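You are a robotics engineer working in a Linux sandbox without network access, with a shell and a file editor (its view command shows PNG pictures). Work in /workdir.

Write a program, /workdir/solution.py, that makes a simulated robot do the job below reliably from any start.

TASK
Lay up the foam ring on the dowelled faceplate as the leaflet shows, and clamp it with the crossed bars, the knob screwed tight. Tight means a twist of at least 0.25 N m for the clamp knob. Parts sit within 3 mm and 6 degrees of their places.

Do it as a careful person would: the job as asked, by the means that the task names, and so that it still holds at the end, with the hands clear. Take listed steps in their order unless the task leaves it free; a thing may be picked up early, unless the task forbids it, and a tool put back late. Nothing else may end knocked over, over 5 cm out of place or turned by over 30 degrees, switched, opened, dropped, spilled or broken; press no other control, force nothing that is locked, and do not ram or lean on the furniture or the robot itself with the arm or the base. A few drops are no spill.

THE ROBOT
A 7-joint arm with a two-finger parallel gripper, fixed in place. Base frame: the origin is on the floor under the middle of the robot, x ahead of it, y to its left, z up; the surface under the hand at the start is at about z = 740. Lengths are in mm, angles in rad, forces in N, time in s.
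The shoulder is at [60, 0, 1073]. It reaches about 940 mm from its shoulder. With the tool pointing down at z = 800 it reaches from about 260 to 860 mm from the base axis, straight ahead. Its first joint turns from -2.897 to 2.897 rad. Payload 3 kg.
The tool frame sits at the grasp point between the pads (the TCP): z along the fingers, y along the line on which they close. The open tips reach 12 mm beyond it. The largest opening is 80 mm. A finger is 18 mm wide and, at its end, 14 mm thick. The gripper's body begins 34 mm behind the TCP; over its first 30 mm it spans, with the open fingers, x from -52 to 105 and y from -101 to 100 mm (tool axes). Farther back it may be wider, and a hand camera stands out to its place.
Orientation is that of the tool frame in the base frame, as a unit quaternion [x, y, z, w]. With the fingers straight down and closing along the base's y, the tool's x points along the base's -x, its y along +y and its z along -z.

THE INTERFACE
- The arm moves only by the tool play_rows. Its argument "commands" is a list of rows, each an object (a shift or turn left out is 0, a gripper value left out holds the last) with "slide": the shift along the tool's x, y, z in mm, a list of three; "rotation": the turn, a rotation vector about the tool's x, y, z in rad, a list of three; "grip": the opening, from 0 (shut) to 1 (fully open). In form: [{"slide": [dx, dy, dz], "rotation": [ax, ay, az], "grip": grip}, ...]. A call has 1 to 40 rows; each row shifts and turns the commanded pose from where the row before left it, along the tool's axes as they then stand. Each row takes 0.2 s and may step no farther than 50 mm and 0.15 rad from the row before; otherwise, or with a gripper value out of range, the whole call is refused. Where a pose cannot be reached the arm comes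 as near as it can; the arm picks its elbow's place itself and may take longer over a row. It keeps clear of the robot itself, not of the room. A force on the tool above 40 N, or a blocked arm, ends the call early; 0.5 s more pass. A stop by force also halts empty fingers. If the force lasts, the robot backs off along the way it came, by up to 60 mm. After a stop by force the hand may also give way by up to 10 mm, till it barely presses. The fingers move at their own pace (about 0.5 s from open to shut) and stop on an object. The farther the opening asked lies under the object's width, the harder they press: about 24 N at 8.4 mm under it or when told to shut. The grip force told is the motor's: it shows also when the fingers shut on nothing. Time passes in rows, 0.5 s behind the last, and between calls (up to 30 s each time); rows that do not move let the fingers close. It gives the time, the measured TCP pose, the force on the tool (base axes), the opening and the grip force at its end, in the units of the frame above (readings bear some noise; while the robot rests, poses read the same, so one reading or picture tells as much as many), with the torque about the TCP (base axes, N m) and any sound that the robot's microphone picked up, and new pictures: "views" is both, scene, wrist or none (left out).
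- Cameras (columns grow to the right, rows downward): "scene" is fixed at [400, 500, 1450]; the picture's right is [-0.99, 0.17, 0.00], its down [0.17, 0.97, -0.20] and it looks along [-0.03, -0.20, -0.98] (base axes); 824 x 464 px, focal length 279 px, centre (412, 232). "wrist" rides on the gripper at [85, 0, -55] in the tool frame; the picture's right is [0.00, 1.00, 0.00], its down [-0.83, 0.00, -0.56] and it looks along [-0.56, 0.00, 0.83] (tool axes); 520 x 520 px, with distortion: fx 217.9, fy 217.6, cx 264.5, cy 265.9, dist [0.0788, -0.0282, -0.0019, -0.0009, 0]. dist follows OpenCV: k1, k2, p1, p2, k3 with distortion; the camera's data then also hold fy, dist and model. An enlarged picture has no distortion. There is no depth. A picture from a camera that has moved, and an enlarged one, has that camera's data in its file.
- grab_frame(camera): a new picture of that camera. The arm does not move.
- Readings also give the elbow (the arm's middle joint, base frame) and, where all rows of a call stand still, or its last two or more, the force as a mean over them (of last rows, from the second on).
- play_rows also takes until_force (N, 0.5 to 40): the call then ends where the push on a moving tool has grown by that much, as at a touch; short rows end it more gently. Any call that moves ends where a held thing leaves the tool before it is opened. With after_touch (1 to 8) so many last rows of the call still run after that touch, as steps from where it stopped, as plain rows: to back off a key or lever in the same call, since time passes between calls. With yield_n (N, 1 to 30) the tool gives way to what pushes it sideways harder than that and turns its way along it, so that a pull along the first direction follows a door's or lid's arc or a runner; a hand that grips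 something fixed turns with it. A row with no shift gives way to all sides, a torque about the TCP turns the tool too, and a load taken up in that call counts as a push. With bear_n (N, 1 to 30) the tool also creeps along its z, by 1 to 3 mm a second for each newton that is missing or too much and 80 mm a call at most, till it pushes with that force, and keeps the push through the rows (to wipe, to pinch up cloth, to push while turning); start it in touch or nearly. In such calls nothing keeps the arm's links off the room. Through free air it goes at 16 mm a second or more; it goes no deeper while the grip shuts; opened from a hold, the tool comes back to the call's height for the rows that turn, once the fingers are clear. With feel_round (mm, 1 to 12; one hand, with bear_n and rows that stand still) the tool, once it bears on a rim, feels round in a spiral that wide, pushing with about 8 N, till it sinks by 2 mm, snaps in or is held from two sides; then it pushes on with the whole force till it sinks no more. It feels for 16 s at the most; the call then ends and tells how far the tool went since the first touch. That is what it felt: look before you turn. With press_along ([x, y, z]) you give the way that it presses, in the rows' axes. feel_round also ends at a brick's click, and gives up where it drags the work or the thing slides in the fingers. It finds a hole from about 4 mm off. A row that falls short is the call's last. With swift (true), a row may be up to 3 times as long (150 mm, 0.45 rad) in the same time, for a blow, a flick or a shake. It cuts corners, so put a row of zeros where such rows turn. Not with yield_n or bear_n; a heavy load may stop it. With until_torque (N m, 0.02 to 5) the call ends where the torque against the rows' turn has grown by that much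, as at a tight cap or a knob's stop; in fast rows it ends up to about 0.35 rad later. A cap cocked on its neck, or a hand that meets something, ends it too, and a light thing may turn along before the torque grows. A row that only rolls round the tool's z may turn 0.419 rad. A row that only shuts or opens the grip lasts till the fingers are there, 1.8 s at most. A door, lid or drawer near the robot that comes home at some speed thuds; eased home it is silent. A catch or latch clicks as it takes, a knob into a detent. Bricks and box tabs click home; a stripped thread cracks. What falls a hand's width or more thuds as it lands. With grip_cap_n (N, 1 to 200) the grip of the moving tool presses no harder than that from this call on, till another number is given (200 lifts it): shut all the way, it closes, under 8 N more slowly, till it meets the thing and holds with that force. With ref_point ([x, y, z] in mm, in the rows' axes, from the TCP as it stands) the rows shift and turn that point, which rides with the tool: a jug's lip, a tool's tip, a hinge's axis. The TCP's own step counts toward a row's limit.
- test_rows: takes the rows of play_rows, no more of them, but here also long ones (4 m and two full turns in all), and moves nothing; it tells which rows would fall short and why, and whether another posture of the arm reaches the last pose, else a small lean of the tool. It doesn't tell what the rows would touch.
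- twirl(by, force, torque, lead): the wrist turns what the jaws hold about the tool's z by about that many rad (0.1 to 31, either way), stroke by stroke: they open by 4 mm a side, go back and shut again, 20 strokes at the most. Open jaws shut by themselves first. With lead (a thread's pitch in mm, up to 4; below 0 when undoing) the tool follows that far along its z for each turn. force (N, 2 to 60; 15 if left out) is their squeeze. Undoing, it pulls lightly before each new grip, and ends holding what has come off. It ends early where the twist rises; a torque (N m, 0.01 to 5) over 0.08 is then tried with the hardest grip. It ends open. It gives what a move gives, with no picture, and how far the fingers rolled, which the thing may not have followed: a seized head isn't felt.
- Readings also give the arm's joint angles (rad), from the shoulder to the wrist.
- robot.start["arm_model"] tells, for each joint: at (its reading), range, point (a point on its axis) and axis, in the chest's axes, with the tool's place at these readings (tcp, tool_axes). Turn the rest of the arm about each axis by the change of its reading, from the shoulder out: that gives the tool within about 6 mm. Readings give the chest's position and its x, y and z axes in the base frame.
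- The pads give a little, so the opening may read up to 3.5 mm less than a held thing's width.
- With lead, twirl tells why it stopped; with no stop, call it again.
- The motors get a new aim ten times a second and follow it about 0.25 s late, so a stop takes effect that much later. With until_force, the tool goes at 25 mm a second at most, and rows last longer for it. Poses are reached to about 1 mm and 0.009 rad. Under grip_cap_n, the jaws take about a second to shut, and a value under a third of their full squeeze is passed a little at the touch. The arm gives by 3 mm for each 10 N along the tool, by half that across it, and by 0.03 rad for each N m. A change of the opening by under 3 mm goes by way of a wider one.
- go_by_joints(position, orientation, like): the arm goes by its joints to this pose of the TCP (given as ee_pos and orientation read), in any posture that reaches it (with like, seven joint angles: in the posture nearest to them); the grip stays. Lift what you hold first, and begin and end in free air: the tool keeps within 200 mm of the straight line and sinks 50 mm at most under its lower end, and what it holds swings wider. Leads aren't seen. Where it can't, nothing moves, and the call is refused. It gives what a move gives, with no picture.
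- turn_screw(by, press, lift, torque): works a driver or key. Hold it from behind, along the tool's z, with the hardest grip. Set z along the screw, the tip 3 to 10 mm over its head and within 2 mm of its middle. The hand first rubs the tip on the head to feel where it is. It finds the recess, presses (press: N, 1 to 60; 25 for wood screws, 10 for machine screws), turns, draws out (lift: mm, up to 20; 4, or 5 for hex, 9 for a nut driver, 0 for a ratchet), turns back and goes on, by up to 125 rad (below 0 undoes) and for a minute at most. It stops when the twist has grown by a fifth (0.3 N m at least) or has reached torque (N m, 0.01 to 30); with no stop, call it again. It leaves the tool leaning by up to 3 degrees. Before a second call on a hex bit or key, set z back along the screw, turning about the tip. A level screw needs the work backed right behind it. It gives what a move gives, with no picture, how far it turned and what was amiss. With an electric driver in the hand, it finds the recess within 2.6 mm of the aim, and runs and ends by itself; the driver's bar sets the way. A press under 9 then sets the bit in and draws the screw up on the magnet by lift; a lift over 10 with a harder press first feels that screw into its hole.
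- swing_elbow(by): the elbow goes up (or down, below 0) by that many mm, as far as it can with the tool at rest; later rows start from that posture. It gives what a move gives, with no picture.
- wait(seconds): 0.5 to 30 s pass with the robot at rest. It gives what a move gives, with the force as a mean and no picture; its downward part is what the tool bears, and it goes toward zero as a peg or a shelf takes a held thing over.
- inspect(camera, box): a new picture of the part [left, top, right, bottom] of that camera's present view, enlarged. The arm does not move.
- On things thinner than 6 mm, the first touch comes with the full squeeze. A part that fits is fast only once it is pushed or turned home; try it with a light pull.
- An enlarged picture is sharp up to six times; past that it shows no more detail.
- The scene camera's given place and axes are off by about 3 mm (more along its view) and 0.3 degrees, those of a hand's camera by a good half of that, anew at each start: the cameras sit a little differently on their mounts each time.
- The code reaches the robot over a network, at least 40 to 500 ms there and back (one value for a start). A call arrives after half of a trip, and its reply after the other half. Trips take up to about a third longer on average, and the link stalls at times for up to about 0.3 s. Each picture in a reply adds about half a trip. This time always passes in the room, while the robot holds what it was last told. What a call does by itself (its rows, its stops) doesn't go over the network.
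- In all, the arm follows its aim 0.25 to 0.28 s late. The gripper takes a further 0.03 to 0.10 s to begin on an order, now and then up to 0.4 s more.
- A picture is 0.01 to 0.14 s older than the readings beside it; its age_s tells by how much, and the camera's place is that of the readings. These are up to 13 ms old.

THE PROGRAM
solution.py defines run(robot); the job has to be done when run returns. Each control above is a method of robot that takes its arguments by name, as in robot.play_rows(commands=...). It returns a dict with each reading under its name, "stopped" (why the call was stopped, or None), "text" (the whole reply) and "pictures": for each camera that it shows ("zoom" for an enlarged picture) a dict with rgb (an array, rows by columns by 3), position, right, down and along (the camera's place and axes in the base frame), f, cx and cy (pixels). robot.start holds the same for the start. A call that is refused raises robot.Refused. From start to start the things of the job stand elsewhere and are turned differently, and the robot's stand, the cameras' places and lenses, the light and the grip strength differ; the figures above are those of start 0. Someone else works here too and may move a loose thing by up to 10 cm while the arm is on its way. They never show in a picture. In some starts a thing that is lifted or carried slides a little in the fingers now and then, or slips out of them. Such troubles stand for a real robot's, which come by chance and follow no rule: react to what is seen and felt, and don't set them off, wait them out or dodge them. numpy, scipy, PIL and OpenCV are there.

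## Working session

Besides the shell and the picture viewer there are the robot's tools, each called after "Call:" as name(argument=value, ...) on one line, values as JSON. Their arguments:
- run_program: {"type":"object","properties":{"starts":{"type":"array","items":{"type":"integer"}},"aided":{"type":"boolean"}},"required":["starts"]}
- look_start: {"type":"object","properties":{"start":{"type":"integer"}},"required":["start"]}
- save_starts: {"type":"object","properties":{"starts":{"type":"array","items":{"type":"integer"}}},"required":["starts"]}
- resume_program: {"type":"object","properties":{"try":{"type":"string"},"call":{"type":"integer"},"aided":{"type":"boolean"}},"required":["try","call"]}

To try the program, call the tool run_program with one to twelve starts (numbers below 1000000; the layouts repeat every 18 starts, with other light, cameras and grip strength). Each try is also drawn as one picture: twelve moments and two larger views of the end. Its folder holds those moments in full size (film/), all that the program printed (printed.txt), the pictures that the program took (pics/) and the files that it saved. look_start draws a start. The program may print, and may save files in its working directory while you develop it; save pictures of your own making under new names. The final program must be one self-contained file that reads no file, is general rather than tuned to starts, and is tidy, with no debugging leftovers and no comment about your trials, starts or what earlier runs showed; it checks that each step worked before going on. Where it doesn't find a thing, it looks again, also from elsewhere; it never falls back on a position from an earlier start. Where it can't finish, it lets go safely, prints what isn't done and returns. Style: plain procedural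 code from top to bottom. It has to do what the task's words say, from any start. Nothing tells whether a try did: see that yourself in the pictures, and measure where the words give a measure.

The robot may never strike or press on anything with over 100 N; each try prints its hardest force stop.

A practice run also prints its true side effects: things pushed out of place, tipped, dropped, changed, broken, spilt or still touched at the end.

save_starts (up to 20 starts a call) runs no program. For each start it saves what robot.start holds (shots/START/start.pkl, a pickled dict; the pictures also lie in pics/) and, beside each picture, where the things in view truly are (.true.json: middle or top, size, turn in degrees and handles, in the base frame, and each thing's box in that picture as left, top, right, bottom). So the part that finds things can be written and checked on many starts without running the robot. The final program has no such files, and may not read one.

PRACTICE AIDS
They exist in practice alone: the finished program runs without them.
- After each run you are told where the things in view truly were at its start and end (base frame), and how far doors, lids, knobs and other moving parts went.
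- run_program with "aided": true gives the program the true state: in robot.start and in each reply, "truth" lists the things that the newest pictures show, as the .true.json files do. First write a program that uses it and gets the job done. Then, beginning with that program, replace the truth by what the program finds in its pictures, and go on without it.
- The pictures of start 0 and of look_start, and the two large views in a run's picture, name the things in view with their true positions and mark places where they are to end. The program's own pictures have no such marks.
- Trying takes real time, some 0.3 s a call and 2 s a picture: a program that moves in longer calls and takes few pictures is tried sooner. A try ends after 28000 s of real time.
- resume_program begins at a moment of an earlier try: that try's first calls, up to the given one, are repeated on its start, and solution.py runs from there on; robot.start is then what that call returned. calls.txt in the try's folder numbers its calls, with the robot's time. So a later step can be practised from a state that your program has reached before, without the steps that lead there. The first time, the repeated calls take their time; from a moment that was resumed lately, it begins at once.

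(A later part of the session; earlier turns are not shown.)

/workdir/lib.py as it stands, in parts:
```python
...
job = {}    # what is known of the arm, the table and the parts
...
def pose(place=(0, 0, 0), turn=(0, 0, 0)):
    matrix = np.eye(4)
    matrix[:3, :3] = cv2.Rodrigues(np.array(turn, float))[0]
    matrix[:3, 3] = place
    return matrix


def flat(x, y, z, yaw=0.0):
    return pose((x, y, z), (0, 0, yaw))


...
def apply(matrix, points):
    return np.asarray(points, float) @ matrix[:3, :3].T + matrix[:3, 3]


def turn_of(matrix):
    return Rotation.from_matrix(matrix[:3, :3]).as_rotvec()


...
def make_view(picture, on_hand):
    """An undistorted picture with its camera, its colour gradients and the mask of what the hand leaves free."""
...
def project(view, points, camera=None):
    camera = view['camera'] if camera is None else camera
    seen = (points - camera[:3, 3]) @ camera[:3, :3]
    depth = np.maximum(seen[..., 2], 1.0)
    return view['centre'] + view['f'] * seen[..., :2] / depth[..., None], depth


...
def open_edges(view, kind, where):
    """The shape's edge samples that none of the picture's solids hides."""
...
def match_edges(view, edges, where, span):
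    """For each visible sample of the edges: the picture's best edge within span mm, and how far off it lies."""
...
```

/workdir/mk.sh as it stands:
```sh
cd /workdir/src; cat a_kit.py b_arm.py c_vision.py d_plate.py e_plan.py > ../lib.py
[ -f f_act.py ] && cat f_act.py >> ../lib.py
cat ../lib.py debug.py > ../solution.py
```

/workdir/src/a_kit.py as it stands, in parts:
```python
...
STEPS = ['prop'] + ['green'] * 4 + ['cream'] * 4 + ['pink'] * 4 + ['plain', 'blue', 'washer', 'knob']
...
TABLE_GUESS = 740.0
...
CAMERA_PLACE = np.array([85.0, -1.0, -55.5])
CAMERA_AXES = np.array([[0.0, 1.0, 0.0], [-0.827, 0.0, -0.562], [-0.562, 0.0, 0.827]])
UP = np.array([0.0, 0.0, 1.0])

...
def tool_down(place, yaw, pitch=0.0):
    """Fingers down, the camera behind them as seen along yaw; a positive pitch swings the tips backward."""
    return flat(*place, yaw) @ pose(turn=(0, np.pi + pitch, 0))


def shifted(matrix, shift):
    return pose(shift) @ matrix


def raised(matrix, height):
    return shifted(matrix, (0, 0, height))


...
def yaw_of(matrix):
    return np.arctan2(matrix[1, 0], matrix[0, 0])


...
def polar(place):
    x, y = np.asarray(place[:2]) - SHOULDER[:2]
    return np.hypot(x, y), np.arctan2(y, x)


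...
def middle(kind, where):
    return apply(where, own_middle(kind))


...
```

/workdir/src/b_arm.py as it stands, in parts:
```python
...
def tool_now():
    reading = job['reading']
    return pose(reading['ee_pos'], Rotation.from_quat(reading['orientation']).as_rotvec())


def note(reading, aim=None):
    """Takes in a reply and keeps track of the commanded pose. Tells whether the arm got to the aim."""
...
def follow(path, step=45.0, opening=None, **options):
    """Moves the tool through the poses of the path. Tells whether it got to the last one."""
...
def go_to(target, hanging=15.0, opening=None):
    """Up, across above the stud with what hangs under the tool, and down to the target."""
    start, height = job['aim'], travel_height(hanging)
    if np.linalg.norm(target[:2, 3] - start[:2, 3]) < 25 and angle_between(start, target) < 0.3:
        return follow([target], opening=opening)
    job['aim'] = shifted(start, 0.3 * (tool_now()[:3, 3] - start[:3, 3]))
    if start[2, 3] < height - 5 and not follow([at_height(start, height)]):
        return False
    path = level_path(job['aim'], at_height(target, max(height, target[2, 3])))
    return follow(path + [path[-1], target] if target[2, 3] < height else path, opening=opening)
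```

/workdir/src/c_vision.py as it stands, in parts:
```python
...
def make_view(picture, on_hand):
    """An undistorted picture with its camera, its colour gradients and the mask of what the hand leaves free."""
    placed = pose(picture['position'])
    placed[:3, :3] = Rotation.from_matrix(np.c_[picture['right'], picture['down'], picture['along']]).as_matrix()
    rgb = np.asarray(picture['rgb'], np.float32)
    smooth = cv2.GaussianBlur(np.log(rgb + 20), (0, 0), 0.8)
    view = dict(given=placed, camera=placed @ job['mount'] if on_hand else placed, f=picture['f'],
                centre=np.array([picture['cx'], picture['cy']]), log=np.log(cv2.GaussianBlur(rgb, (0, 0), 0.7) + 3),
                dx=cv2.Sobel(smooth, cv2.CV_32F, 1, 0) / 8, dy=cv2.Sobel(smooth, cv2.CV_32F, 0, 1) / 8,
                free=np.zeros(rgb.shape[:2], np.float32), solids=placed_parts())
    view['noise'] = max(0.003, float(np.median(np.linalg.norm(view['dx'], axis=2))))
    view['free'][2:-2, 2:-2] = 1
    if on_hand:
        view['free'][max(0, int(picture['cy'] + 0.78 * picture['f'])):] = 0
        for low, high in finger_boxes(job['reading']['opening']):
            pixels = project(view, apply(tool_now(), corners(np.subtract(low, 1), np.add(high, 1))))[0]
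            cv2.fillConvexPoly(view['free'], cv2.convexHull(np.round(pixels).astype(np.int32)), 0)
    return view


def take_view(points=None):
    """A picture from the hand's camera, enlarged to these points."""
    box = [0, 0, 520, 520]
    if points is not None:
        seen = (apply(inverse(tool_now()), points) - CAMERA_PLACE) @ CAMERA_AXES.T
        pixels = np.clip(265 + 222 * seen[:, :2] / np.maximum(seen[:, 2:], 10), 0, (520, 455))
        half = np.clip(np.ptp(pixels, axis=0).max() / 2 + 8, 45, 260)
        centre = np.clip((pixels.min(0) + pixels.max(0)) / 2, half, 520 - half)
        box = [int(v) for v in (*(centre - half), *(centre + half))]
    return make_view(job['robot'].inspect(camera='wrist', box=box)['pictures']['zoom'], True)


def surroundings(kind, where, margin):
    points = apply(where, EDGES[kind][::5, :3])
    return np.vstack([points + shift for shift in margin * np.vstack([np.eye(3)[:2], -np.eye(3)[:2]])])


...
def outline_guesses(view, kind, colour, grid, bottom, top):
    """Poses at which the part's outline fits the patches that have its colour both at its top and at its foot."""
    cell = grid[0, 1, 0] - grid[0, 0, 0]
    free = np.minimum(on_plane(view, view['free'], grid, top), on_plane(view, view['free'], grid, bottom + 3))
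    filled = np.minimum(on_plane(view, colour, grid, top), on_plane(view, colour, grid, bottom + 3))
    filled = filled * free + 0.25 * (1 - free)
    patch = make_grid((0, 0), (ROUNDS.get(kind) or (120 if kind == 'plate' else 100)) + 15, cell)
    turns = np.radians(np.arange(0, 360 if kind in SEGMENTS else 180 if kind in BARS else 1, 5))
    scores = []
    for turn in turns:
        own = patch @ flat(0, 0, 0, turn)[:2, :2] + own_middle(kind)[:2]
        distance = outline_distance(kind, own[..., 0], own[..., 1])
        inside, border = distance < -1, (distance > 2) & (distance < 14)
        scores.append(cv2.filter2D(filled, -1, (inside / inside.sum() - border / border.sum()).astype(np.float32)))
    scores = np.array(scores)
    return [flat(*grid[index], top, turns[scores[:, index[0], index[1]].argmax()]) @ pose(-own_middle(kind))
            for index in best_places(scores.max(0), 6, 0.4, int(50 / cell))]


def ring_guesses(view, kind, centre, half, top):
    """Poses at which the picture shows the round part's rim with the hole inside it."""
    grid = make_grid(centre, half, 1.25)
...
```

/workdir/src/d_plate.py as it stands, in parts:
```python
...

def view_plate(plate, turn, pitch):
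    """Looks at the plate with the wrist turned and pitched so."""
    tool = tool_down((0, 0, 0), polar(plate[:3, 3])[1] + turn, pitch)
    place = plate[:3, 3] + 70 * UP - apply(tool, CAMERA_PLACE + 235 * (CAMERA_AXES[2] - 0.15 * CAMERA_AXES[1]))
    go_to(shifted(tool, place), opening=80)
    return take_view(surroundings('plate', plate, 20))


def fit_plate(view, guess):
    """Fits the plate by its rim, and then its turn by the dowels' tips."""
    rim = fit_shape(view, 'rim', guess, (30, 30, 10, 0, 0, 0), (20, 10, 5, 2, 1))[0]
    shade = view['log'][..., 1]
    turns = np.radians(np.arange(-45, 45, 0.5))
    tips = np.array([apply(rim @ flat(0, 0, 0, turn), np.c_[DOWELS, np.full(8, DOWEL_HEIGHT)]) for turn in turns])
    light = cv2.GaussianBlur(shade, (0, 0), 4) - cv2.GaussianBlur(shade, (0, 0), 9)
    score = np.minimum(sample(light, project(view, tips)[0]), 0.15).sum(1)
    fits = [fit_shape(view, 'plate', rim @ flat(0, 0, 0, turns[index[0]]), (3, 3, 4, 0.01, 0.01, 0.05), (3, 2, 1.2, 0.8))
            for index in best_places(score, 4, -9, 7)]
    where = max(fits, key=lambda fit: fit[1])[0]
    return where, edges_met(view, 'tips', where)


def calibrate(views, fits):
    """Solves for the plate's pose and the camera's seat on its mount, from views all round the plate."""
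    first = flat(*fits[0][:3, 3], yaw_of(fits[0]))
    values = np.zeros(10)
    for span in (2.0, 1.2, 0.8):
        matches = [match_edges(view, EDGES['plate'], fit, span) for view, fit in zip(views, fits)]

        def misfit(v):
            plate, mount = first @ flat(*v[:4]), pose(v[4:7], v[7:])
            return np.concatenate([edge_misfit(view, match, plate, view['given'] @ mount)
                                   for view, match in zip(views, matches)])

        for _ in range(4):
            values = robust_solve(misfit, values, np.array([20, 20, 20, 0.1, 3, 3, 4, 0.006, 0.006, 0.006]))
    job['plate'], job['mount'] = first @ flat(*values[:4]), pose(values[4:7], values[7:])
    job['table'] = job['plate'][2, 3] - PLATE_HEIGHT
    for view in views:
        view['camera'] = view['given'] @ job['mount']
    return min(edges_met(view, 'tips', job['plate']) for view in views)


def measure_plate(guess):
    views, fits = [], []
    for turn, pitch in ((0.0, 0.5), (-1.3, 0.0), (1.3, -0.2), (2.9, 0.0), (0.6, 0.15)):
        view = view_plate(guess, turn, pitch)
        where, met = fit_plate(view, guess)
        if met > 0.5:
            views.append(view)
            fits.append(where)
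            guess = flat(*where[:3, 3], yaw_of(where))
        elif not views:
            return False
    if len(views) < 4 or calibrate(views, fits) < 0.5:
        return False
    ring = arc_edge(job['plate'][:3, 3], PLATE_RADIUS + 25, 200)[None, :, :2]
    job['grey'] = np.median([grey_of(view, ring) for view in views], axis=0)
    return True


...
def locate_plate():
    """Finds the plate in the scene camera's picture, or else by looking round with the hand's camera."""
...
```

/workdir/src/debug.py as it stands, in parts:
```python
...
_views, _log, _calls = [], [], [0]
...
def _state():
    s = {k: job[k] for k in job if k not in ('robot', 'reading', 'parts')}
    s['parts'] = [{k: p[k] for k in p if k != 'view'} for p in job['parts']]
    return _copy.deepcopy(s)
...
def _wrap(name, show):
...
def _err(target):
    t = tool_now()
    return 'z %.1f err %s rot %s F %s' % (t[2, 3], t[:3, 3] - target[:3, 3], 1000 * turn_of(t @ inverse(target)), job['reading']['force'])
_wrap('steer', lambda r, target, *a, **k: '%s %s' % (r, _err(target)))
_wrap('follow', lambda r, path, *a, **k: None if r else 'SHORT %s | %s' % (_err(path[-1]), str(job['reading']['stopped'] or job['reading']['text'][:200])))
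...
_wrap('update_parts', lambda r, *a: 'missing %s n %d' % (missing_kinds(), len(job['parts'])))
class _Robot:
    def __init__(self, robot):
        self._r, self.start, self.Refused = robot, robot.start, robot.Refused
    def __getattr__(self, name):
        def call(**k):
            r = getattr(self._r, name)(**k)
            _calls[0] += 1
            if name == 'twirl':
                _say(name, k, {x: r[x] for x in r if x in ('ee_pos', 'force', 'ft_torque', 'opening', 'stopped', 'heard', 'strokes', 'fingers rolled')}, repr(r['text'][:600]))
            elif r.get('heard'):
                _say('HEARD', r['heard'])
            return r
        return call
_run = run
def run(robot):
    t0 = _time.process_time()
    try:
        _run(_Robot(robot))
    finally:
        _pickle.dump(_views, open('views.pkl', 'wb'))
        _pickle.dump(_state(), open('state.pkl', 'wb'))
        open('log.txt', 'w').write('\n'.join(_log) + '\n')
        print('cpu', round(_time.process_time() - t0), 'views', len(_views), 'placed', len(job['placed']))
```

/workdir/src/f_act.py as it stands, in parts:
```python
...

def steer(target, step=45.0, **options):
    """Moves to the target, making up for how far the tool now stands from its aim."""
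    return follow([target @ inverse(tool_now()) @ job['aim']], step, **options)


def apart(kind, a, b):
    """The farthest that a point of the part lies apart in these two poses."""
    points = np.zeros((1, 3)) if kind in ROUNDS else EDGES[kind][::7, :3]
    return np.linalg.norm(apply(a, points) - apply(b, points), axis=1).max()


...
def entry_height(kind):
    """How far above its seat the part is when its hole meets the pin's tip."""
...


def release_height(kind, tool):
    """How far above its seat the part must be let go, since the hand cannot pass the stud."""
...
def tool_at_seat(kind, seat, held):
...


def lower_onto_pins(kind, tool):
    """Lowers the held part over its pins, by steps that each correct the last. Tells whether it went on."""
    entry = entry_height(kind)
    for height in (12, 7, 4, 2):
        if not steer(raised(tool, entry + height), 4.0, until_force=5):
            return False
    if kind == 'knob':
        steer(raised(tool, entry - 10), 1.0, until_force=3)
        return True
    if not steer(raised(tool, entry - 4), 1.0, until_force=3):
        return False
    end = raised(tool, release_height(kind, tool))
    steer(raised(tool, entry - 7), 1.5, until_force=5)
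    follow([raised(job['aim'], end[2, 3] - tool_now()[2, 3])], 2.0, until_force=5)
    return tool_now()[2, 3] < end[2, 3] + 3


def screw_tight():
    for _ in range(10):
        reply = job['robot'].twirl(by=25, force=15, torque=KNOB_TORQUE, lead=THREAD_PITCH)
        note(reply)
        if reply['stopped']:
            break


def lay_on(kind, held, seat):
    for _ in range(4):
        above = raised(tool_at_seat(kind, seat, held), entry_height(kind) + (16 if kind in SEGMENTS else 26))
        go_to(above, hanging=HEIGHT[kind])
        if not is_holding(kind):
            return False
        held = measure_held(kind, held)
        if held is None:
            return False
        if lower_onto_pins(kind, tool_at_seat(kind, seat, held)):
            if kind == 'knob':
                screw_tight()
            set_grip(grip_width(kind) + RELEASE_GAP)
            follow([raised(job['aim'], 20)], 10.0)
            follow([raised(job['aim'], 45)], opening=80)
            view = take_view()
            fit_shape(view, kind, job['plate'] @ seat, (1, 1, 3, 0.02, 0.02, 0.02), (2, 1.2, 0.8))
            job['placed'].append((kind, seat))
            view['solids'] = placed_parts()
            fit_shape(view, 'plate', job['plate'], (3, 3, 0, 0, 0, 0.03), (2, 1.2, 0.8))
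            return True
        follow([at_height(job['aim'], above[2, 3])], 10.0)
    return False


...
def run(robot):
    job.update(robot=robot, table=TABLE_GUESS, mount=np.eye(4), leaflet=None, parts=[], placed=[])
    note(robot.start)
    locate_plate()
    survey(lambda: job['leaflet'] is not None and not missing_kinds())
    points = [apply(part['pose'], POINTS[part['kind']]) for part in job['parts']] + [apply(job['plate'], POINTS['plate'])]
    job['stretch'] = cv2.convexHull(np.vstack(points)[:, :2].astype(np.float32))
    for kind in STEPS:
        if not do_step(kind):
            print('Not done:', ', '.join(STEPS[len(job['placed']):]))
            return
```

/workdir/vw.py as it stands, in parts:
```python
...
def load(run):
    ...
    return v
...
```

View /workdir/pics/v.png

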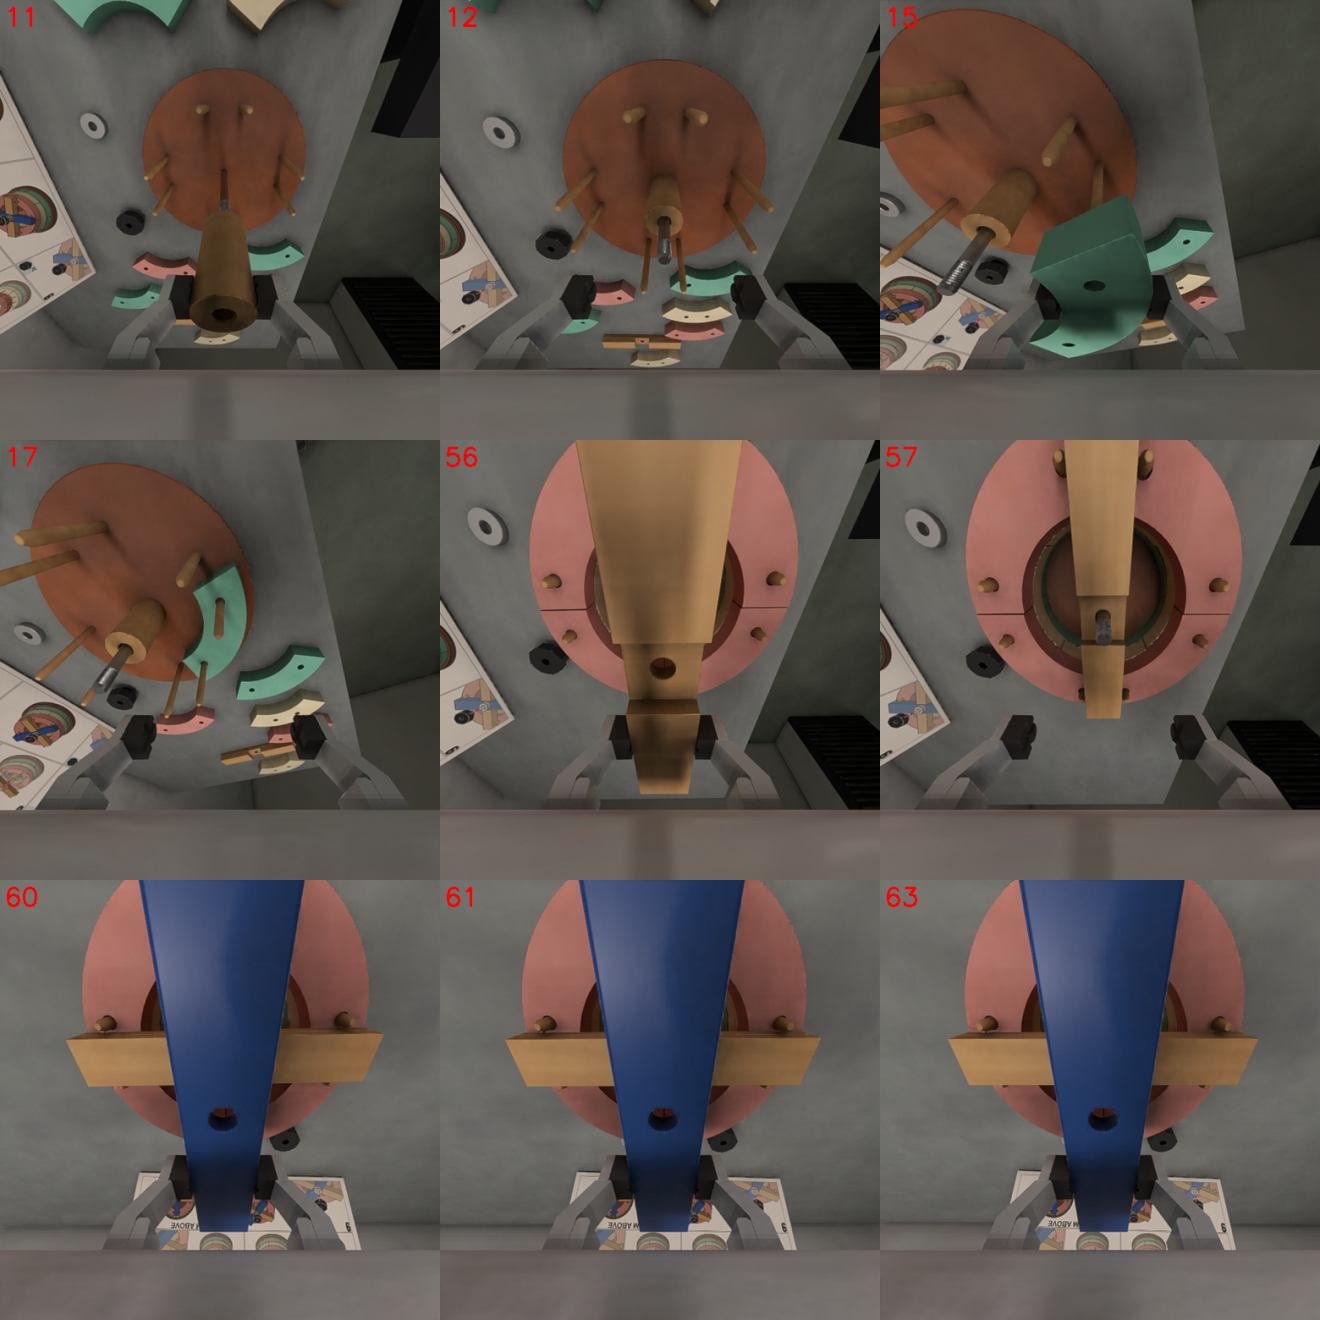

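```bash
cd /workdir; cat > off.py <<'E'
import vw, numpy as np, lib
from lib import *
np.set_printoptions(precision=2, suppress=True, linewidth=200)
def view_of(x):
    job.update(x['job']); job['reading']=x['reading']
    return make_view(x['picture'],x['on_hand'])
def draw(x,view,fits,scale=2):
    im=cv2.resize(x['picture']['rgb'],None,fx=scale,fy=scale,interpolation=cv2.INTER_CUBIC)
    for kind,where in fits:
        e=open_edges(view,kind,where); m=match_edges(view,e,where,1.0)
        if m is None: continue
        p=project(view,apply(where,e[m['seen'],:3]))[0]
        for q,a in zip(p,m['agrees']): cv2.circle(im,tuple(np.round(((q+0.5)*scale-0.5)*16).astype(int)),20,(0,255,0) if a else (255,0,0),-1,cv2.LINE_AA,4)
    return im
E
cat > ba.py <<'E'
import sys
from off import *
from scipy.optimize import least_squares
V=vw.load(sys.argv[1])
print(V[1]['picture']['right'],V[1]['picture']['position'],V[1]['picture']['f'],V[1]['picture']['cx'])
data=[]
for i,x in enumerate(V):
    f=[f for f in x['fits'] if f[0]=='plate']
    if 1<=i<=5: x['job']=V[8]['job']
    elif not f: continue
    v=view_of(x)
    if x['by']=='measure_held' or f: v['solids']=v['solids']+[(x['fits'][0][0],x['fits'][0][2])]
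    where=f[0][2] if f else job['plate']
    e=open_edges(v,'plate',where); m=match_edges(v,e,where,1.2)
    data.append((i,v,m))
P0=job['plate']; M0=job['mount']; print('mount',M0[:3,3],1000*turn_of(M0),'plate',P0[:3,3])
def res(p,free,sel):
    q=np.zeros(16); q[free]=p
    P=P0@flat(*q[:3],q[3]/1000); M=M0@pose(q[4:7],q[7:10]/1000); out=[]
    for i,v,m in sel:
        pts=m['points'].copy(); z=pts[:,2]
        rim=z<1; tips=abs(z-90)<1; stud=z>100
        pts[rim,:2]*=1+q[11]/120; pts[tips,:2]*=1+q[12]/84; pts[tips,2]+=q[13]; pts[stud,2]+=q[14]
        v2=dict(v); v2['f']=v['f']*(1+q[10]/1000)
        px,d=project(v2,apply(P,pts),v['given']@M)
        out.append(((px-m['pixels'])*m['across']).sum(1)*d/v['f'])
    return np.concatenate(out)
for name,free,sel in (('none',[0],data),('first5',list(range(10)),data[:5]),('all',list(range(10)),data),('+f',list(range(11)),data),('+dims',list(range(10))+[11,12,13,14],data),('+f+dims',list(range(11))+[12,13,14],data)):
    r=least_squares(res,np.zeros(len(free)),args=(free,sel),loss='cauchy',f_scale=0.2)
    print(name,'cost %.1f'%r.cost,'med %.3f'%np.median(abs(r.fun)),r.x)
E
python3 ba.py 011_start14
```

```text
[-0.6  0.8 -0. ] [ 429.3  278.2 1068.1] 525.3 260.7
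mount [ 1.78 -0.77 -2.49] [ 2.42 -7.76 10.72] plate [420.52 259.49 761.09]
none cost 180.0 med 0.502 [-0.09]
first5 cost 15.3 med 0.150 [ 0.   -0.02 -0.01 -1.16  0.13 -0.09 -0.03 -0.36 -0.61  0.94]
all cost 95.5 med 0.215 [  0.04  -0.09   0.1   12.66  -1.18   0.15   0.04   0.42   7.13 -10.99]
+f cost 95.5 med 0.214 [  0.04  -0.09   0.1   12.65  -1.18   0.16   0.09   0.41   7.14 -10.98  -0.35]
+dims cost 93.3 med 0.209 [  0.05  -0.1   -0.15  12.74  -1.25   0.22   0.07   0.64   7.42 -10.89   0.02  -0.05   0.37   0.15]
+f+dims cost 93.3 med 0.209 [  0.05  -0.1   -0.15  12.75  -1.25   0.21   0.05   0.63   7.42 -10.9    0.22  -0.06   0.36   0.14]
```

```bash
cd /workdir; python3 -c "
import vw
V=vw.load('011_start14')
for i in (1,15,17): print({k:(v.tolist() if hasattr(v,'tolist') else v) for k,v in V[i]['picture'].items() if k!='rgb'}, V[i]['reading'])
"; sed -n 1,12p runs/011_start14/calls.txt | cut -c1-200
```

```text
{'position': [429.3, 278.2, 1068.1], 'right': [-0.6016, 0.7988, -0.0008], 'down': [0.7949, 0.5987, 0.0979], 'along': [0.0786, 0.0582, -0.9952], 'f': 525.3, 'cx': 260.7, 'cy': 348.7, 'age_s': 0.05} {'t': 2.7, 'ee_pos': [467.4, 307.3, 978.3], 'orientation': [-0.307, 0.919, -0.081, -0.233], 'opening': 79.9}
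{'position': [301.2, 223.3, 932.5], 'right': [-0.8686, 0.4954, -0.0009], 'down': [0.3731, 0.6552, 0.6569], 'along': [0.326, 0.5704, -0.7539], 'f': 214.9, 'cx': 264.6, 'cy': 264.6, 'age_s': 0.037} {'t': 87.8, 'ee_pos': [345.8, 303.4, 887.2], 'orientation': [-0.502, 0.863, 0.029, 0.052], 'opening': 46.9}
{'position': [300.2, 222.7, 963.5], 'right': [-0.8647, 0.5023, -0.0048], 'down': [0.3764, 0.6543, 0.6559], 'along': [0.3327, 0.5654, -0.7547], 'f': 214.9, 'cx': 264.6, 'cy': 264.6, 'age_s': 0.024} {'t': 107.0, 'ee_pos': [345.8, 302.1, 918.5], 'orientation': [-0.498, 0.865, 0.027, 0.052], 'opening': 79.5}
1 0.1 s grab_frame
2 2.7 s play_rows
3 2.7 s inspect
4 5.8 s play_rows
5 5.8 s inspect
6 10.9 s play_rows
7 11.0 s inspect
8 14.4 s play_rows
9 14.4 s inspect
10 19.1 s play_rows
11 19.1 s inspect
12 21.4 s play_rows
```

```bash
cd /workdir; python3 - <<'E'
s=open('ba.py').read()
s=s.replace("np.zeros(16)","np.zeros(20)").replace("        px,d=","        v2['centre']=v['centre']+q[15:17]\n        px,d=")
s=s[:s.index("for name,free")]+'''
for name,free,sel in (('all',list(range(10)),data),('+c',list(range(10))+[15,16],data),('+c+dims',list(range(17)),data)):
    r=least_squares(res,np.zeros(len(free)),args=(free,sel),loss='cauchy',f_scale=0.2)
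    print(name,'cost %.1f'%r.cost,'med %.3f'%np.median(abs(r.fun)),r.x)
k=0
for i,v,m in data[:14]:
    n=len(m['points']); e=r.fun[k:k+n]; k+=n; z=m['points'][:,2]
    print(i,[ '%d %.2f %.2f'%(s.sum(),np.median(e[s]),np.median(abs(e[s]-np.median(e[s])))) for s in (z<1,abs(z-90)<1,z>100) if s.sum()])
'''
open('ba.py','w').write(s)
E
python3 ba.py 011_start14 | tail -17
```

```text
all cost 95.5 med 0.215 [  0.04  -0.09   0.1   12.66  -1.18   0.15   0.04   0.42   7.13 -10.99]
+c cost 92.5 med 0.211 [  0.03  -0.08   0.06  13.37  -1.48  -0.05   0.1    0.65   6.9  -11.17  -0.56  -0.38]
+c+dims cost 90.0 med 0.200 [  0.03  -0.08  -0.14  13.52  -1.55  -0.01   0.07   0.75   7.12 -11.15   0.42  -0.    -0.03   0.31   0.04  -0.6   -0.36]
1 ['88 -0.04 0.83', '96 0.14 0.57', '15 0.11 0.41']
2 ['86 -0.04 0.20', '96 0.03 0.10', '16 0.03 0.03']
3 ['84 0.06 0.13', '93 0.03 0.09', '14 0.06 0.10']
4 ['83 0.06 0.16', '96 0.01 0.10', '16 -0.05 0.03']
5 ['83 0.02 0.10', '96 0.08 0.12', '16 -0.03 0.08']
11 ['77 -0.19 0.28', '72 0.11 0.25', '3 -0.42 0.01']
12 ['80 -0.14 0.13', '94 -0.00 0.24', '16 0.10 0.06']
15 ['55 -0.11 0.24', '22 -0.01 0.19', '14 0.08 0.19']
16 ['59 -0.00 0.18', '32 -0.07 0.23', '15 0.12 0.14']
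17 ['75 -0.02 0.18', '81 -0.05 0.17', '14 0.14 0.11']
19 ['53 -0.12 0.14', '31 -0.04 0.22', '16 0.22 0.16']
20 ['60 -0.13 0.17', '88 0.03 0.17', '16 0.16 0.09']
22 ['40 -0.04 0.13', '31 0.03 0.20', '15 0.15 0.24']
23 ['56 0.08 0.30', '80 -0.03 0.15', '14 0.32 0.07']
```

```bash
cd /workdir; python3 - <<'E'
s=open('src/c_vision.py').read()
s=s.replace("centre=np.array([picture['cx'], picture['cy']]), log","centre=np.array([picture['cx'], picture['cy']]) - 0.5, log")
s=s.replace('''    box = [0, 0, 520, 520]
    if points''','''    note(job['robot'].wait(seconds=0.5), job['aim'])
    box = [0, 0, 520, 520]
    if points''') if False else s
open('src/c_vision.py','w').write(s)
s=open('src/b_arm.py').read()
s=s.replace("return follow([target], opening=opening)","return follow([target] * 3, opening=opening)")
s=s.replace("return follow(path + [path[-1], target] if target[2, 3] < height else path, opening=opening)","return follow(path + [path[-1]] + [target] * 4, opening=opening)")
s=s.replace('''down to the target."""''','''down to the target, where it settles."""''')
open('src/b_arm.py','w').write(s)
s=open('src/d_plate.py').read()
a=s.index('def view_plate'); b=s.index('def fit_plate')
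s=s[:a]+'''def view_plate(plate, turn, pitch, distance, aside):
    """Looks at the plate with the wrist turned and pitched so, from that far off and that far aside."""
    tool = tool_down((0, 0, 0), polar(plate[:3, 3])[1] + turn, pitch)
    focus = CAMERA_PLACE + np.array([aside, -0.15 * distance, distance]) @ CAMERA_AXES
    go_to(shifted(tool, plate[:3, 3] + 70 * UP - apply(tool, focus)), opening=80)
    return take_view(surroundings('plate', plate, 20))


'''+s[b:]
s=s.replace('''    for turn, pitch in ((0.0, 0.5), (-1.3, 0.0), (1.3, -0.2), (2.9, 0.0), (0.6, 0.15)):
        view = view_plate(guess, turn, pitch)''','''    for stand in PLATE_STANDS:
        view = view_plate(guess, *stand)''').replace("len(views) < 4","len(views) < 5")
s=s.replace("3, 3, 4, 0.006, 0.006, 0.006","1.5, 1.5, 2, 0.002, 0.002, 0.002")
open('src/d_plate.py','w').write(s)
s=open('src/a_kit.py').read()
s=s.replace("UP = np.array","""PLATE_STANDS = ((0.0, 0.5, 235, 0), (-1.3, 0.0, 165, 60), (-0.3, 0.0, 165, -70), (0.6, 0.15, 290, 100),
                (1.4, -0.15, 235, -80), (2.0, 0.0, 165, 70), (2.9, 0.0, 175, -40))
UP = np.array""")
open('src/a_kit.py','w').write(s)
s=open('src/f_act.py').read()
a=s.index('def steer'); b=s.index('def apart')
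s=s[:a]+'''def steer(target, step=45.0, point=(0, 0, 0), **options):
    """Moves to the target, making up for how far this point of the tool now stands from its aim."""
    lag = apply(job['aim'], point) - apply(tool_now(), point)
    return follow([shifted(target, lag)], step, **options)


'''+s[b:]
a=s.index('def lower_onto_pins'); b=s.index('def screw_tight')
s=s[:a]+'''def line_up(kind, tool, held):
    """Brings the held part's middle just over its pins, by short steps that each correct the last."""
    point = middle(kind, held)
    for height in (9, 5, 3, 2.2, 1.6, 2.2, 1.6, 2.2):
        if not steer(raised(tool, entry_height(kind) + height), 3.0, point, until_force=5):
            return False
        if height < 4 and np.linalg.norm((apply(tool_now(), point) - apply(tool, point))[:2]) < 0.45:
            break
    return True


def lower_onto_pins(kind, tool):
    """Lowers the held part over its pins till it may be let go. Tells whether it got that far."""
    entry = tool[2, 3] + entry_height(kind)
    end = tool[2, 3] + release_height(kind, tool)
    for goal, step, force in [(entry - 5, 1.0, 4)] + [(end, 2.0, 7)] * 4:
        before = min(tool_now()[2, 3], entry)
        follow([raised(job['aim'], goal - tool_now()[2, 3])], step, until_force=force)
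        if tool_now()[2, 3] < end + 1.5 or tool_now()[2, 3] > before - 1.2:
            break
    return tool_now()[2, 3] < end + 3


'''+s[b:]
s=s.replace('''        if lower_onto_pins(kind, tool_at_seat(kind, seat, held)):
            if kind == 'knob':
                screw_tight()
''','''        tool = tool_at_seat(kind, seat, held)
        if line_up(kind, tool, held) and (kind == 'knob' or lower_onto_pins(kind, tool)):
            if kind == 'knob':
                follow([raised(job['aim'], -14)], 1.0, until_force=3)
                screw_tight()
''').replace("follow([raised(job['aim'], 45)], opening=80)","follow([raised(job['aim'], 45)] * 3, opening=80)")
s=s.replace("for kind in STEPS:\n        if not do_step","for kind in STEPS[len(job['placed']):]:\n        if not do_step")
s=s.replace('''def run(robot):
    job.update(robot=robot, table=TABLE_GUESS, mount=np.eye(4), leaflet=None, parts=[], placed=[])
    note(robot.start)
    locate_plate()''','''def look_round():
    locate_plate()''').replace('''np.float32))
    for kind in STEPS[''','''np.float32))


def run(robot):
    job.update(robot=robot, table=TABLE_GUESS, mount=np.eye(4), leaflet=None, parts=[], placed=[])
    note(robot.start)
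    look_round()
    for kind in STEPS[''')
open('src/f_act.py','w').write(s)
s=open('src/debug.py').read()
s=s.replace("class _Robot:","""_wrap('calibrate', lambda r, *a: 'met %.2f plate %s yaw %.2f mount %s %s' % (r, job['plate'][:3, 3], np.degrees(yaw_of(job['plate'])), job['mount'][:3, 3], 1000 * turn_of(job['mount'])))
_wrap('lower_onto_pins', lambda r, kind, tool: '%s entry %.1f %s' % (r, tool[2, 3] + entry_height(kind), _err(tool)))
_states = []
_do_step = do_step
def do_step(kind):
    _states.append((_calls[0], kind, _state()))
    return _do_step(kind)
_RESUME = None
if _RESUME:
    def look_round():
        _calls[0], _, state = _pickle.loads(_RESUME)
        job.update(state)
        for p in job['parts']: p['view'] = None
class _Robot:""").replace("_pickle.dump(_state(), open('state.pkl', 'wb'))","_pickle.dump(_states, open('states.pkl', 'wb'))")
s=s.replace("lambda r, target, *a, **k: '%s %s' % (r, _err(target))","lambda r, target, step=0, point=(0, 0, 0), **k: '%s %s pt %s' % (r, _err(target), apply(tool_now(), point) - apply(target, point))")
open('src/debug.py','w').write(s)
E
cat > resume.py <<'E'
import sys,pickle,os
os.system('sh /workdir/mk.sh')
S=pickle.load(open(f'/workdir/runs/{sys.argv[1]}/states.pkl','rb'))
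st=[s for s in S if len(s[2]['placed'])==int(sys.argv[2])][0]
s=open('/workdir/solution.py').read().replace('_RESUME = None','_RESUME = '+repr(pickle.dumps(st)))
open('/workdir/solution.py','w').write(s); print('resume at call',st[0],st[1])
E
sh mk.sh; python3 -c "import solution"
```

```text
(no output)
```

Call:
run_program(starts=[14,0])

```text
start 14: the program ran to its end; ended at 724 s after 349 calls; force stops 0; side effects: none; picture: runs/012_start14/film.png
truly, at the start (base frame, mm): green foam segment middle [332.0, 441.0, 752.0], turned 8.0 degrees; green foam segment middle [635.0, 586.0, 752.0], turned 14.0 degrees; green foam segment middle [372.0, -192.0, 752.0], turned 172.0 degrees; green foam segment middle [523.0, 77.0, 752.0], turned -179.0 degrees; cream foam segment middle [349.0, 541.0, 752.0], turned 2.0 degrees; cream foam segment middle [442.0, 790.0, 752.0], turned 11.0 degrees; cream foam segment middle [346.0, 71.0, 752.0], turned -167.0 degrees; cream foam segment middle [535.0, -10.0, 752.0], turned 179.0 degrees; pink foam segment middle [346.0, 625.0, 752.0], turned 4.0 degrees; pink foam segment middle [545.0, 476.0, 752.0], turned -9.0 degrees; pink foam segment middle [357.0, -31.0, 752.0], turned -172.0 degrees; pink foam segment middle [598.0, -104.0, 752.0], turned 169.0 degrees; centre prop middle [674.0, 1.0, 777.0], turned 117.0 degrees; plain clamp bar middle [474.0, 694.0, 750.0], turned -1.0 degrees; blue clamp bar middle [598.0, -241.0, 750.0], turned -148.0 degrees; thick washer middle [602.0, 201.0, 745.0], turned -126.0 degrees
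truly, at the end (base frame, mm): green foam segment middle [365.0, 206.0, 774.0], turned 135.0 degrees; green foam segment middle [365.0, 314.0, 774.0], turned 45.0 degrees; green foam segment middle [475.0, 314.0, 774.0], turned -45.0 degrees; green foam segment middle [474.0, 205.0, 774.0], turned -135.0 degrees; cream foam segment middle [420.0, 335.0, 799.0], turned 0.0 degrees; cream foam segment middle [420.0, 184.0, 799.0], turned -180.0 degrees; cream foam segment middle [495.0, 261.0, 799.0], turned -90.0 degrees; cream foam segment middle [345.0, 261.0, 799.0], turned 90.0 degrees; pink foam segment middle [368.0, 208.0, 824.0], turned 135.0 degrees; pink foam segment middle [368.0, 312.0, 824.0], turned 45.0 degrees; pink foam segment middle [471.0, 208.0, 824.0], turned -135.0 degrees; pink foam segment middle [472.0, 311.0, 824.0], turned -45.0 degrees; centre prop middle [419.0, 260.0, 799.0], turned -153.0 degrees; plain clamp bar middle [420.0, 259.0, 847.0], turned -90.0 degrees; blue clamp bar middle [419.0, 259.0, 847.0], turned 180.0 degrees; thick washer middle [420.0, 261.0, 862.0], turned -170.0 degrees
cpu 20 views 62 placed 17

start 0: the program ran to its end; ended at 190 s after 99 calls; force stops 0; side effects: blank green1 is still touched; picture: runs/012_start0/film.png
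truly, at the start (base frame, mm): green foam segment middle [352.0, 443.0, 752.0], turned 0.0 degrees; green foam segment middle [553.0, 540.0, 752.0], turned -1.0 degrees; green foam segment middle [310.0, -194.0, 752.0], turned 85.0 degrees; green foam segment middle [538.0, 75.0, 752.0], turned -179.0 degrees; cream foam segment middle [350.0, 530.0, 752.0], turned 2.0 degrees; cream foam segment middle [559.0, 643.0, 752.0], turned -13.0 degrees; cream foam segment middle [361.0, 90.0, 752.0], turned 179.0 degrees; cream foam segment middle [535.0, -10.0, 752.0], turned 179.0 degrees; pink foam segment middle [367.0, 639.0, 752.0], turned -17.0 degrees; pink foam segment middle [530.0, 436.0, 752.0], turned 3.0 degrees; pink foam segment middle [369.0, -9.0, 752.0], turned 176.0 degrees; pink foam segment middle [449.0, -88.0, 752.0], turned 178.0 degrees; centre prop middle [673.0, 355.0, 777.0], turned -169.0 degrees; plain clamp bar middle [414.0, 787.0, 750.0], turned -176.0 degrees; blue clamp bar middle [573.0, -245.0, 750.0], turned -82.0 degrees; thick washer middle [584.0, 148.0, 745.0], turned -115.0 degrees
truly, at the end (base frame, mm): green foam segment middle [366.0, 314.0, 774.0], turned 45.0 degrees; green foam segment middle [363.0, 206.0, 875.0], turned 131.0 degrees; green foam segment middle [475.0, 205.0, 774.0], turned -135.0 degrees; cream foam segment middle [350.0, 530.0, 752.0], turned 2.0 degrees; cream foam segment middle [559.0, 643.0, 752.0], turned -13.0 degrees; cream foam segment middle [361.0, 90.0, 752.0], turned 179.0 degrees; cream foam segment middle [535.0, -10.0, 752.0], turned 179.0 degrees; pink foam segment middle [367.0, 639.0, 752.0], turned -17.0 degrees; pink foam segment middle [530.0, 436.0, 752.0], turned 3.0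 degrees; pink foam segment middle [369.0, -9.0, 752.0], turned 176.0 degrees; pink foam segment middle [449.0, -88.0, 752.0], turned 178.0 degrees; centre prop middle [419.0, 260.0, 799.0], turned -77.0 degrees; plain clamp bar middle [414.0, 787.0, 750.0], turned -176.0 degrees; blue clamp bar middle [573.0, -245.0, 750.0], turned -82.0 degrees; thick washer middle [584.0, 148.0, 745.0], turned -115.0 degrees; clamp knob middle [583.0, 245.0, 754.0], turned 99.0 degrees
Not done: green, green, cream, cream, cream, cream, pink, pink, pink, pink, plain, blue, washer, knob
cpu 14 views 24 placed 3
```

```bash
cd /workdir; grep "calibrate\|SHORT" runs/012_start14/log.txt | cut -c1-150; grep "plate met" runs/012_start14/log.txt | awk '{print $4,$7,$8,$9,$10}' | tr '\n' ';' | cut -c1-1500; echo; tail -22 runs/012_start14/log.txt | cut -c1-900; echo; grep calibrate runs/012_start0/log.txt; tail -42 runs/012_start0/log.txt | grep -v steer | cut -c1-190
```

```text
  15   24.0 calibrate met 0.96 plate [420.57 259.41 761.52] yaw -0.06 mount [ 0.17 -0.77 -2.84] [ 2.95 -0.43  0.45]
 342  532.1 follow SHORT z 903.3 err [0.57 1.39 7.97] rot [-3.15 -0.48 -0.11] F [0.3, 0.8, -1.0] | stopped in row 9: the force on the tool changed by 
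measure_held 0.88 [ 0.11 -0.21;lay_on 0.86 [-0.08 -0.03 0.;measure_held 0.70 [ 0.15 -0.4;lay_on 0.87 [ 0.44 -0.25;measure_held 0.82 [-0.08 -0.01 0.;lay_on 0.92 [0.1 0.07 0.;measure_held 0.75 [ 0.03 -0.;lay_on 0.89 [-0.1 -0.07 0.;measure_held 0.86 [-0.08 0.07 0.;lay_on 0.91 [ 0.05 -0.13;measure_held 0.93 [-0.02 0.21 0.;lay_on 0.91 [0.1 0.07 0.;measure_held 0.91 [-0.01 -0.09 0.;lay_on 0.89 [0.11 0.19 0.;measure_held 0.84 [ 0.09 -0.19;lay_on 0.90 [-0.03 -0.04 0.;measure_held 0.93 [-0.46 -0.26 0.;lay_on 0.92 [-0.31 -0.12 0.;measure_held 0.92 [0.08 0.09 0.;lay_on 0.85 [-0.19 0.06 0.;measure_held 0.81 [-0.18 -0.43 0.;lay_on 0.88 [-0.01 -0.16 0.;measure_held 0.92 [0.01 0.01 0.;lay_on 0.87 [-0.25 -0.21 0.;measure_held 0.98 [ 0.31 -0.22;lay_on 0.87 [0.01 0.05 0.;measure_held 0.81 [ 0.02 -0.35;lay_on 0.81 [ 0. -0.02;measure_held 0.71 [-0.17 -0.18 0.;lay_on 0.87 [-0.11 -0.09 0.;measure_held 0.90 [-0.01 -0.2 0.;lay_on 0.84 [-0.03 0.16 0.;measure_held 0.84 [0.09 0.08 0.;lay_on 0.89 [-0.12 0.15 0.;

 330  513.4 do_step washer True ==========
 332  516.8 VIEW 59 look_closely
 332  516.8   fit look_closely knob met 0.94 [ 0.14 -0.67  0.  ] [0. 0. 0.] at [589.16 354.1  768.52]
 333  518.4 steer True z 785.4 err [ 0.74 -0.7   0.88] rot [-0.85  4.39  0.81] F [0.6, 0.3, -0.4] pt [ 0.74 -0.7   0.88]
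 334  520.6 steer True z 762.2 err [-0.26  0.2  -0.32] rot [-0.85  4.39  0.81] F [-0.5, -0.2, 0.5] pt [-0.26  0.2  -0.32]
 335  522.0 set_grip 0.0 -> 42.9
 335  522.0 pick knob True lean 0.00 turn 0.72 r 637
 338  526.2 VIEW 60 measure_held
 338  526.2   fit measure_held knob met 0.95 [ 0.52  0.99 -0.38] [-0.48  0.18 -0.  ] at [420.69 260.79 937.93]
 338  526.2   fit measure_held plate met 0.84 [0.09 0.08 0.  ] [0.   0.   0.03] at [420.66 259.49 761.52]
 339  528.1 steer True z 914.9 err [ 0.29  0.92 -0.47] rot [-3.15 -0.48 -0.11] F [-0.6, 0.6, -0.4] pt [ 0.29  0.94 -0.48]
 340  529.1 steer True z 911.6 err [ 0.69 -0.28  0.23] rot [-3.15 -0.48 -0.11] F [-0.4, -0.8, -0.6] pt [ 0.69 -0.26  0.22]
 341  529.8 steer True z 909.2 err [-0.41  0.02 -0.17] rot [-3.15 -0.48 -0.11] F [-0.4, -0.2, -1.0] pt [-0.41  0.04 -0.18]
 342  532.1 follow SHORT z 903.3 err [0.57 1.39 7.97] rot [-3.15 -0.48 -0.11] F [0.3, 0.8, -1.0] | stopped in row 9: the force on the tool changed by as much as was asked; the commanded pose now lies on the row's line, as far along as the tool got
 343  532.1 twirl {'by': 25, 'force': 15, 'torque': 0.45, 'lead': 1.5} {'stopped': None, 'ee_pos': [420.1, 259.8, 898.7], 'force': [-0.1, 0.5, -0.1], 'ft_torque': [-0.04, 0.01, -0.04], 'opening': 65.4, 'fingers rolled': 17.977, 'strokes': 7} 't: 598.2\nee_pos: [420.1, 259.8, 898.7]\norientation: [0.466, 0.885, 0.002, 0.002]\nforce: [-0.1, 0.5, -0.1]\nmean force: [0.21, -0.18, -0.06]\nft_torque: [-0.04, 0.01, -0.04]\nopening: 65.4\ngrip_force: 0.1\njoint angles: [0.539, 0.002, 0.086, 2.587, -0.005, 0.548, 1.597]\nelbow: [128.5, 49.8, 1389.9]\nchest position: [-0.0, 0.0, 1072.8]\nchest axes: [[1.0, 0.0, 0.0], [0.0, 1.0, 0.0], [0.0, 0.0, 1.0]]\nfingers rolled: 17.977\nstrokes: 7'
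 344  598.2 twirl {'by': 25, 'force': 15, 'torque': 0.45, 'lead': 1.5} {'stopped': None, 'ee_pos': [419.9, 260.3, 895.3], 'force': [0.1, 0.7, 0.5], 'ft_torque': [0.0, -0.01, 0.0], 'opening': 65.5, 'fingers rolled': 15.708, 'strokes': 6} 't: 663.1\nee_pos: [419.9, 260.3, 895.3]\norientation: [0.468, 0.884, -0.005, 0.001]\nforce: [0.1, 0.7, 0.5]\nmean force: [0.11, -0.05, -0.04]\nft_torque: [0.0, -0.01, 0.0]\nopening: 65.5\ngrip_force: 0.0\njoint angles: [0.374, 0.016, 0.253, 2.58, -0.019, 0.555, 1.616]\nelbow: [131.3, 54.2, 1389.4]\nchest position: [-0.0, 0.0, 1072.8]\nchest axes: [[1.0, 0.0, 0.0], [0.0, 1.0, 0.0], [0.0, 0.0, 1.0]]\nfingers rolled: 15.708\nstrokes: 6'
 345  663.1 twirl {'by': 25, 'force': 15, 'torque': 0.45, 'lead': 1.5} {'stopped': 'the twist at the wrist rose to the torque asked for', 'ee_pos': [420.3, 260.0, 892.7], 'force': [0.1, -0.6, 0.3], 'ft_torque': [-0.02, -0.03, 0.02], 'opening': 64.0, 'fingers rolled': 6.772, 'strokes': 6} 't: 720.5\nee_pos: [420.3, 260.0, 892.7]\norientation: [0.995, 0.095, -0.002, 0.002]\nforce: [0.1, -0.6, 0.3]\nmean force: [-0.08, 0.15, 0.15]\nft_torque: [-0.02, -0.03, 0.02]\nopening: 64.0\ngrip_force: 0.0\njoint angles: [0.288, 0.023, 0.337, 2.58, -0.016, 0.546, -2.695]\nelbow: [134.2, 48.6, 1386.7]\nchest position: [-0.0, 0.0, 1072.8]\nchest axes: [[1.0, 0.0, 0.0], [0.0, 1.0, 0.0], [0.0, 0.0, 1.0]]\nfingers rolled: 6.772\nstrokes: 6\nstopped: the twist at the wrist rose to the torque asked for'
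 346  721.4 set_grip 52.0 -> 52.2
 349  723.6 VIEW 61 lay_on
 349  723.6   fit lay_on knob met 0.83 [-1.14  0.07 -0.81] [ 0.02 -0.81  0.01] at [419.43 259.48 893.71]
 349  723.6   fit lay_on plate met 0.89 [-0.12  0.15  0.  ] [0.   0.   0.14] at [420.45 259.57 761.52]
 349  723.6 do_step knob True ==========

  15   26.9 calibrate met 0.96 plate [420.51 259.42 761.71] yaw -0.01 mount [-0.59  0.51 -0.82] [-0.52  1.81 -1.55]
  68  138.9 lower_onto_pins True entry 873.9 z 852.3 err [ 0.26  0.14 68.44] rot [-2.32  2.57 -2.25] F [-0.7, -0.4, 0.3]
  69  140.0 set_grip 54.5 -> 54.2
  72  142.5 VIEW 18 lay_on
  72  142.5   fit lay_on green met 0.90 [0.31 0.05 1.83] [-0.39  0.68 -0.12] at [476.73 203.25 788.54]
  72  142.5   fit lay_on plate met 0.89 [-0.1  0.1  0. ] [0.   0.   0.13] at [420.41 259.52 761.71]
  72  142.5 do_step green True ==========
  75  147.6 VIEW 19 look_closely
  75  147.6   fit look_closely green met 0.98 [-0.38  0.29  0.  ] [0.   0.   0.05] at [351.65 444.63 765.71]
  78  153.5 set_grip 0.0 -> 47.3
  78  153.5 pick green True lean 0.00 turn -1.00 r 537
  81  158.3 VIEW 20 measure_held
  81  158.3   fit measure_held green met 1.00 [-0.73  0.57 -0.43] [-0.18  0.23  0.08] at [363.64 314.79 893.09]
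  81  158.3   fit measure_held plate met 0.76 [-0.21  0.02  0.  ] [0.  0.  0.1] at [420.31 259.44 761.71]
  86  167.2 lower_onto_pins True entry 874.5 z 852.6 err [-0.31 -0.54 68.14] rot [0.05 3.92 4.29] F [0.2, 0.5, -0.6]
  87  168.4 set_grip 54.5 -> 54.4
  90  170.8 VIEW 21 lay_on
  90  170.8   fit lay_on green met 0.91 [-0.29  0.59  1.48] [0.16 0.17 0.01] at [364.32 314.78 788.2 ]
  90  170.8   fit lay_on plate met 0.93 [-0.04 -0.2   0.  ] [0.   0.   0.01] at [420.47 259.22 761.71]
  90  170.8 do_step green True ==========
  93  175.9 VIEW 22 look_closely
  93  175.9   fit look_closely green met 0.99 [0.02 0.14 0.  ] [ 0.    0.   -0.03] at [553.29 541.23 765.71]
  96  181.8 set_grip 0.0 -> 47.3
  96  181.8 pick green True lean 0.00 turn -0.86 r 737
  99  189.5 VIEW 23 measure_held
  99  189.5   fit measure_held green met 0.46 [ 1.08  0.21 -0.52] [ 0.25 -0.63 -1.79] at [363.83 202.44 891.58]
  99  189.5   fit measure_held plate met 0.83 [ 0.07 -0.14  0.  ] [0.  0.  0.1] at [420.58 259.28 761.71]
  99  189.5 do_step green False ==========
```

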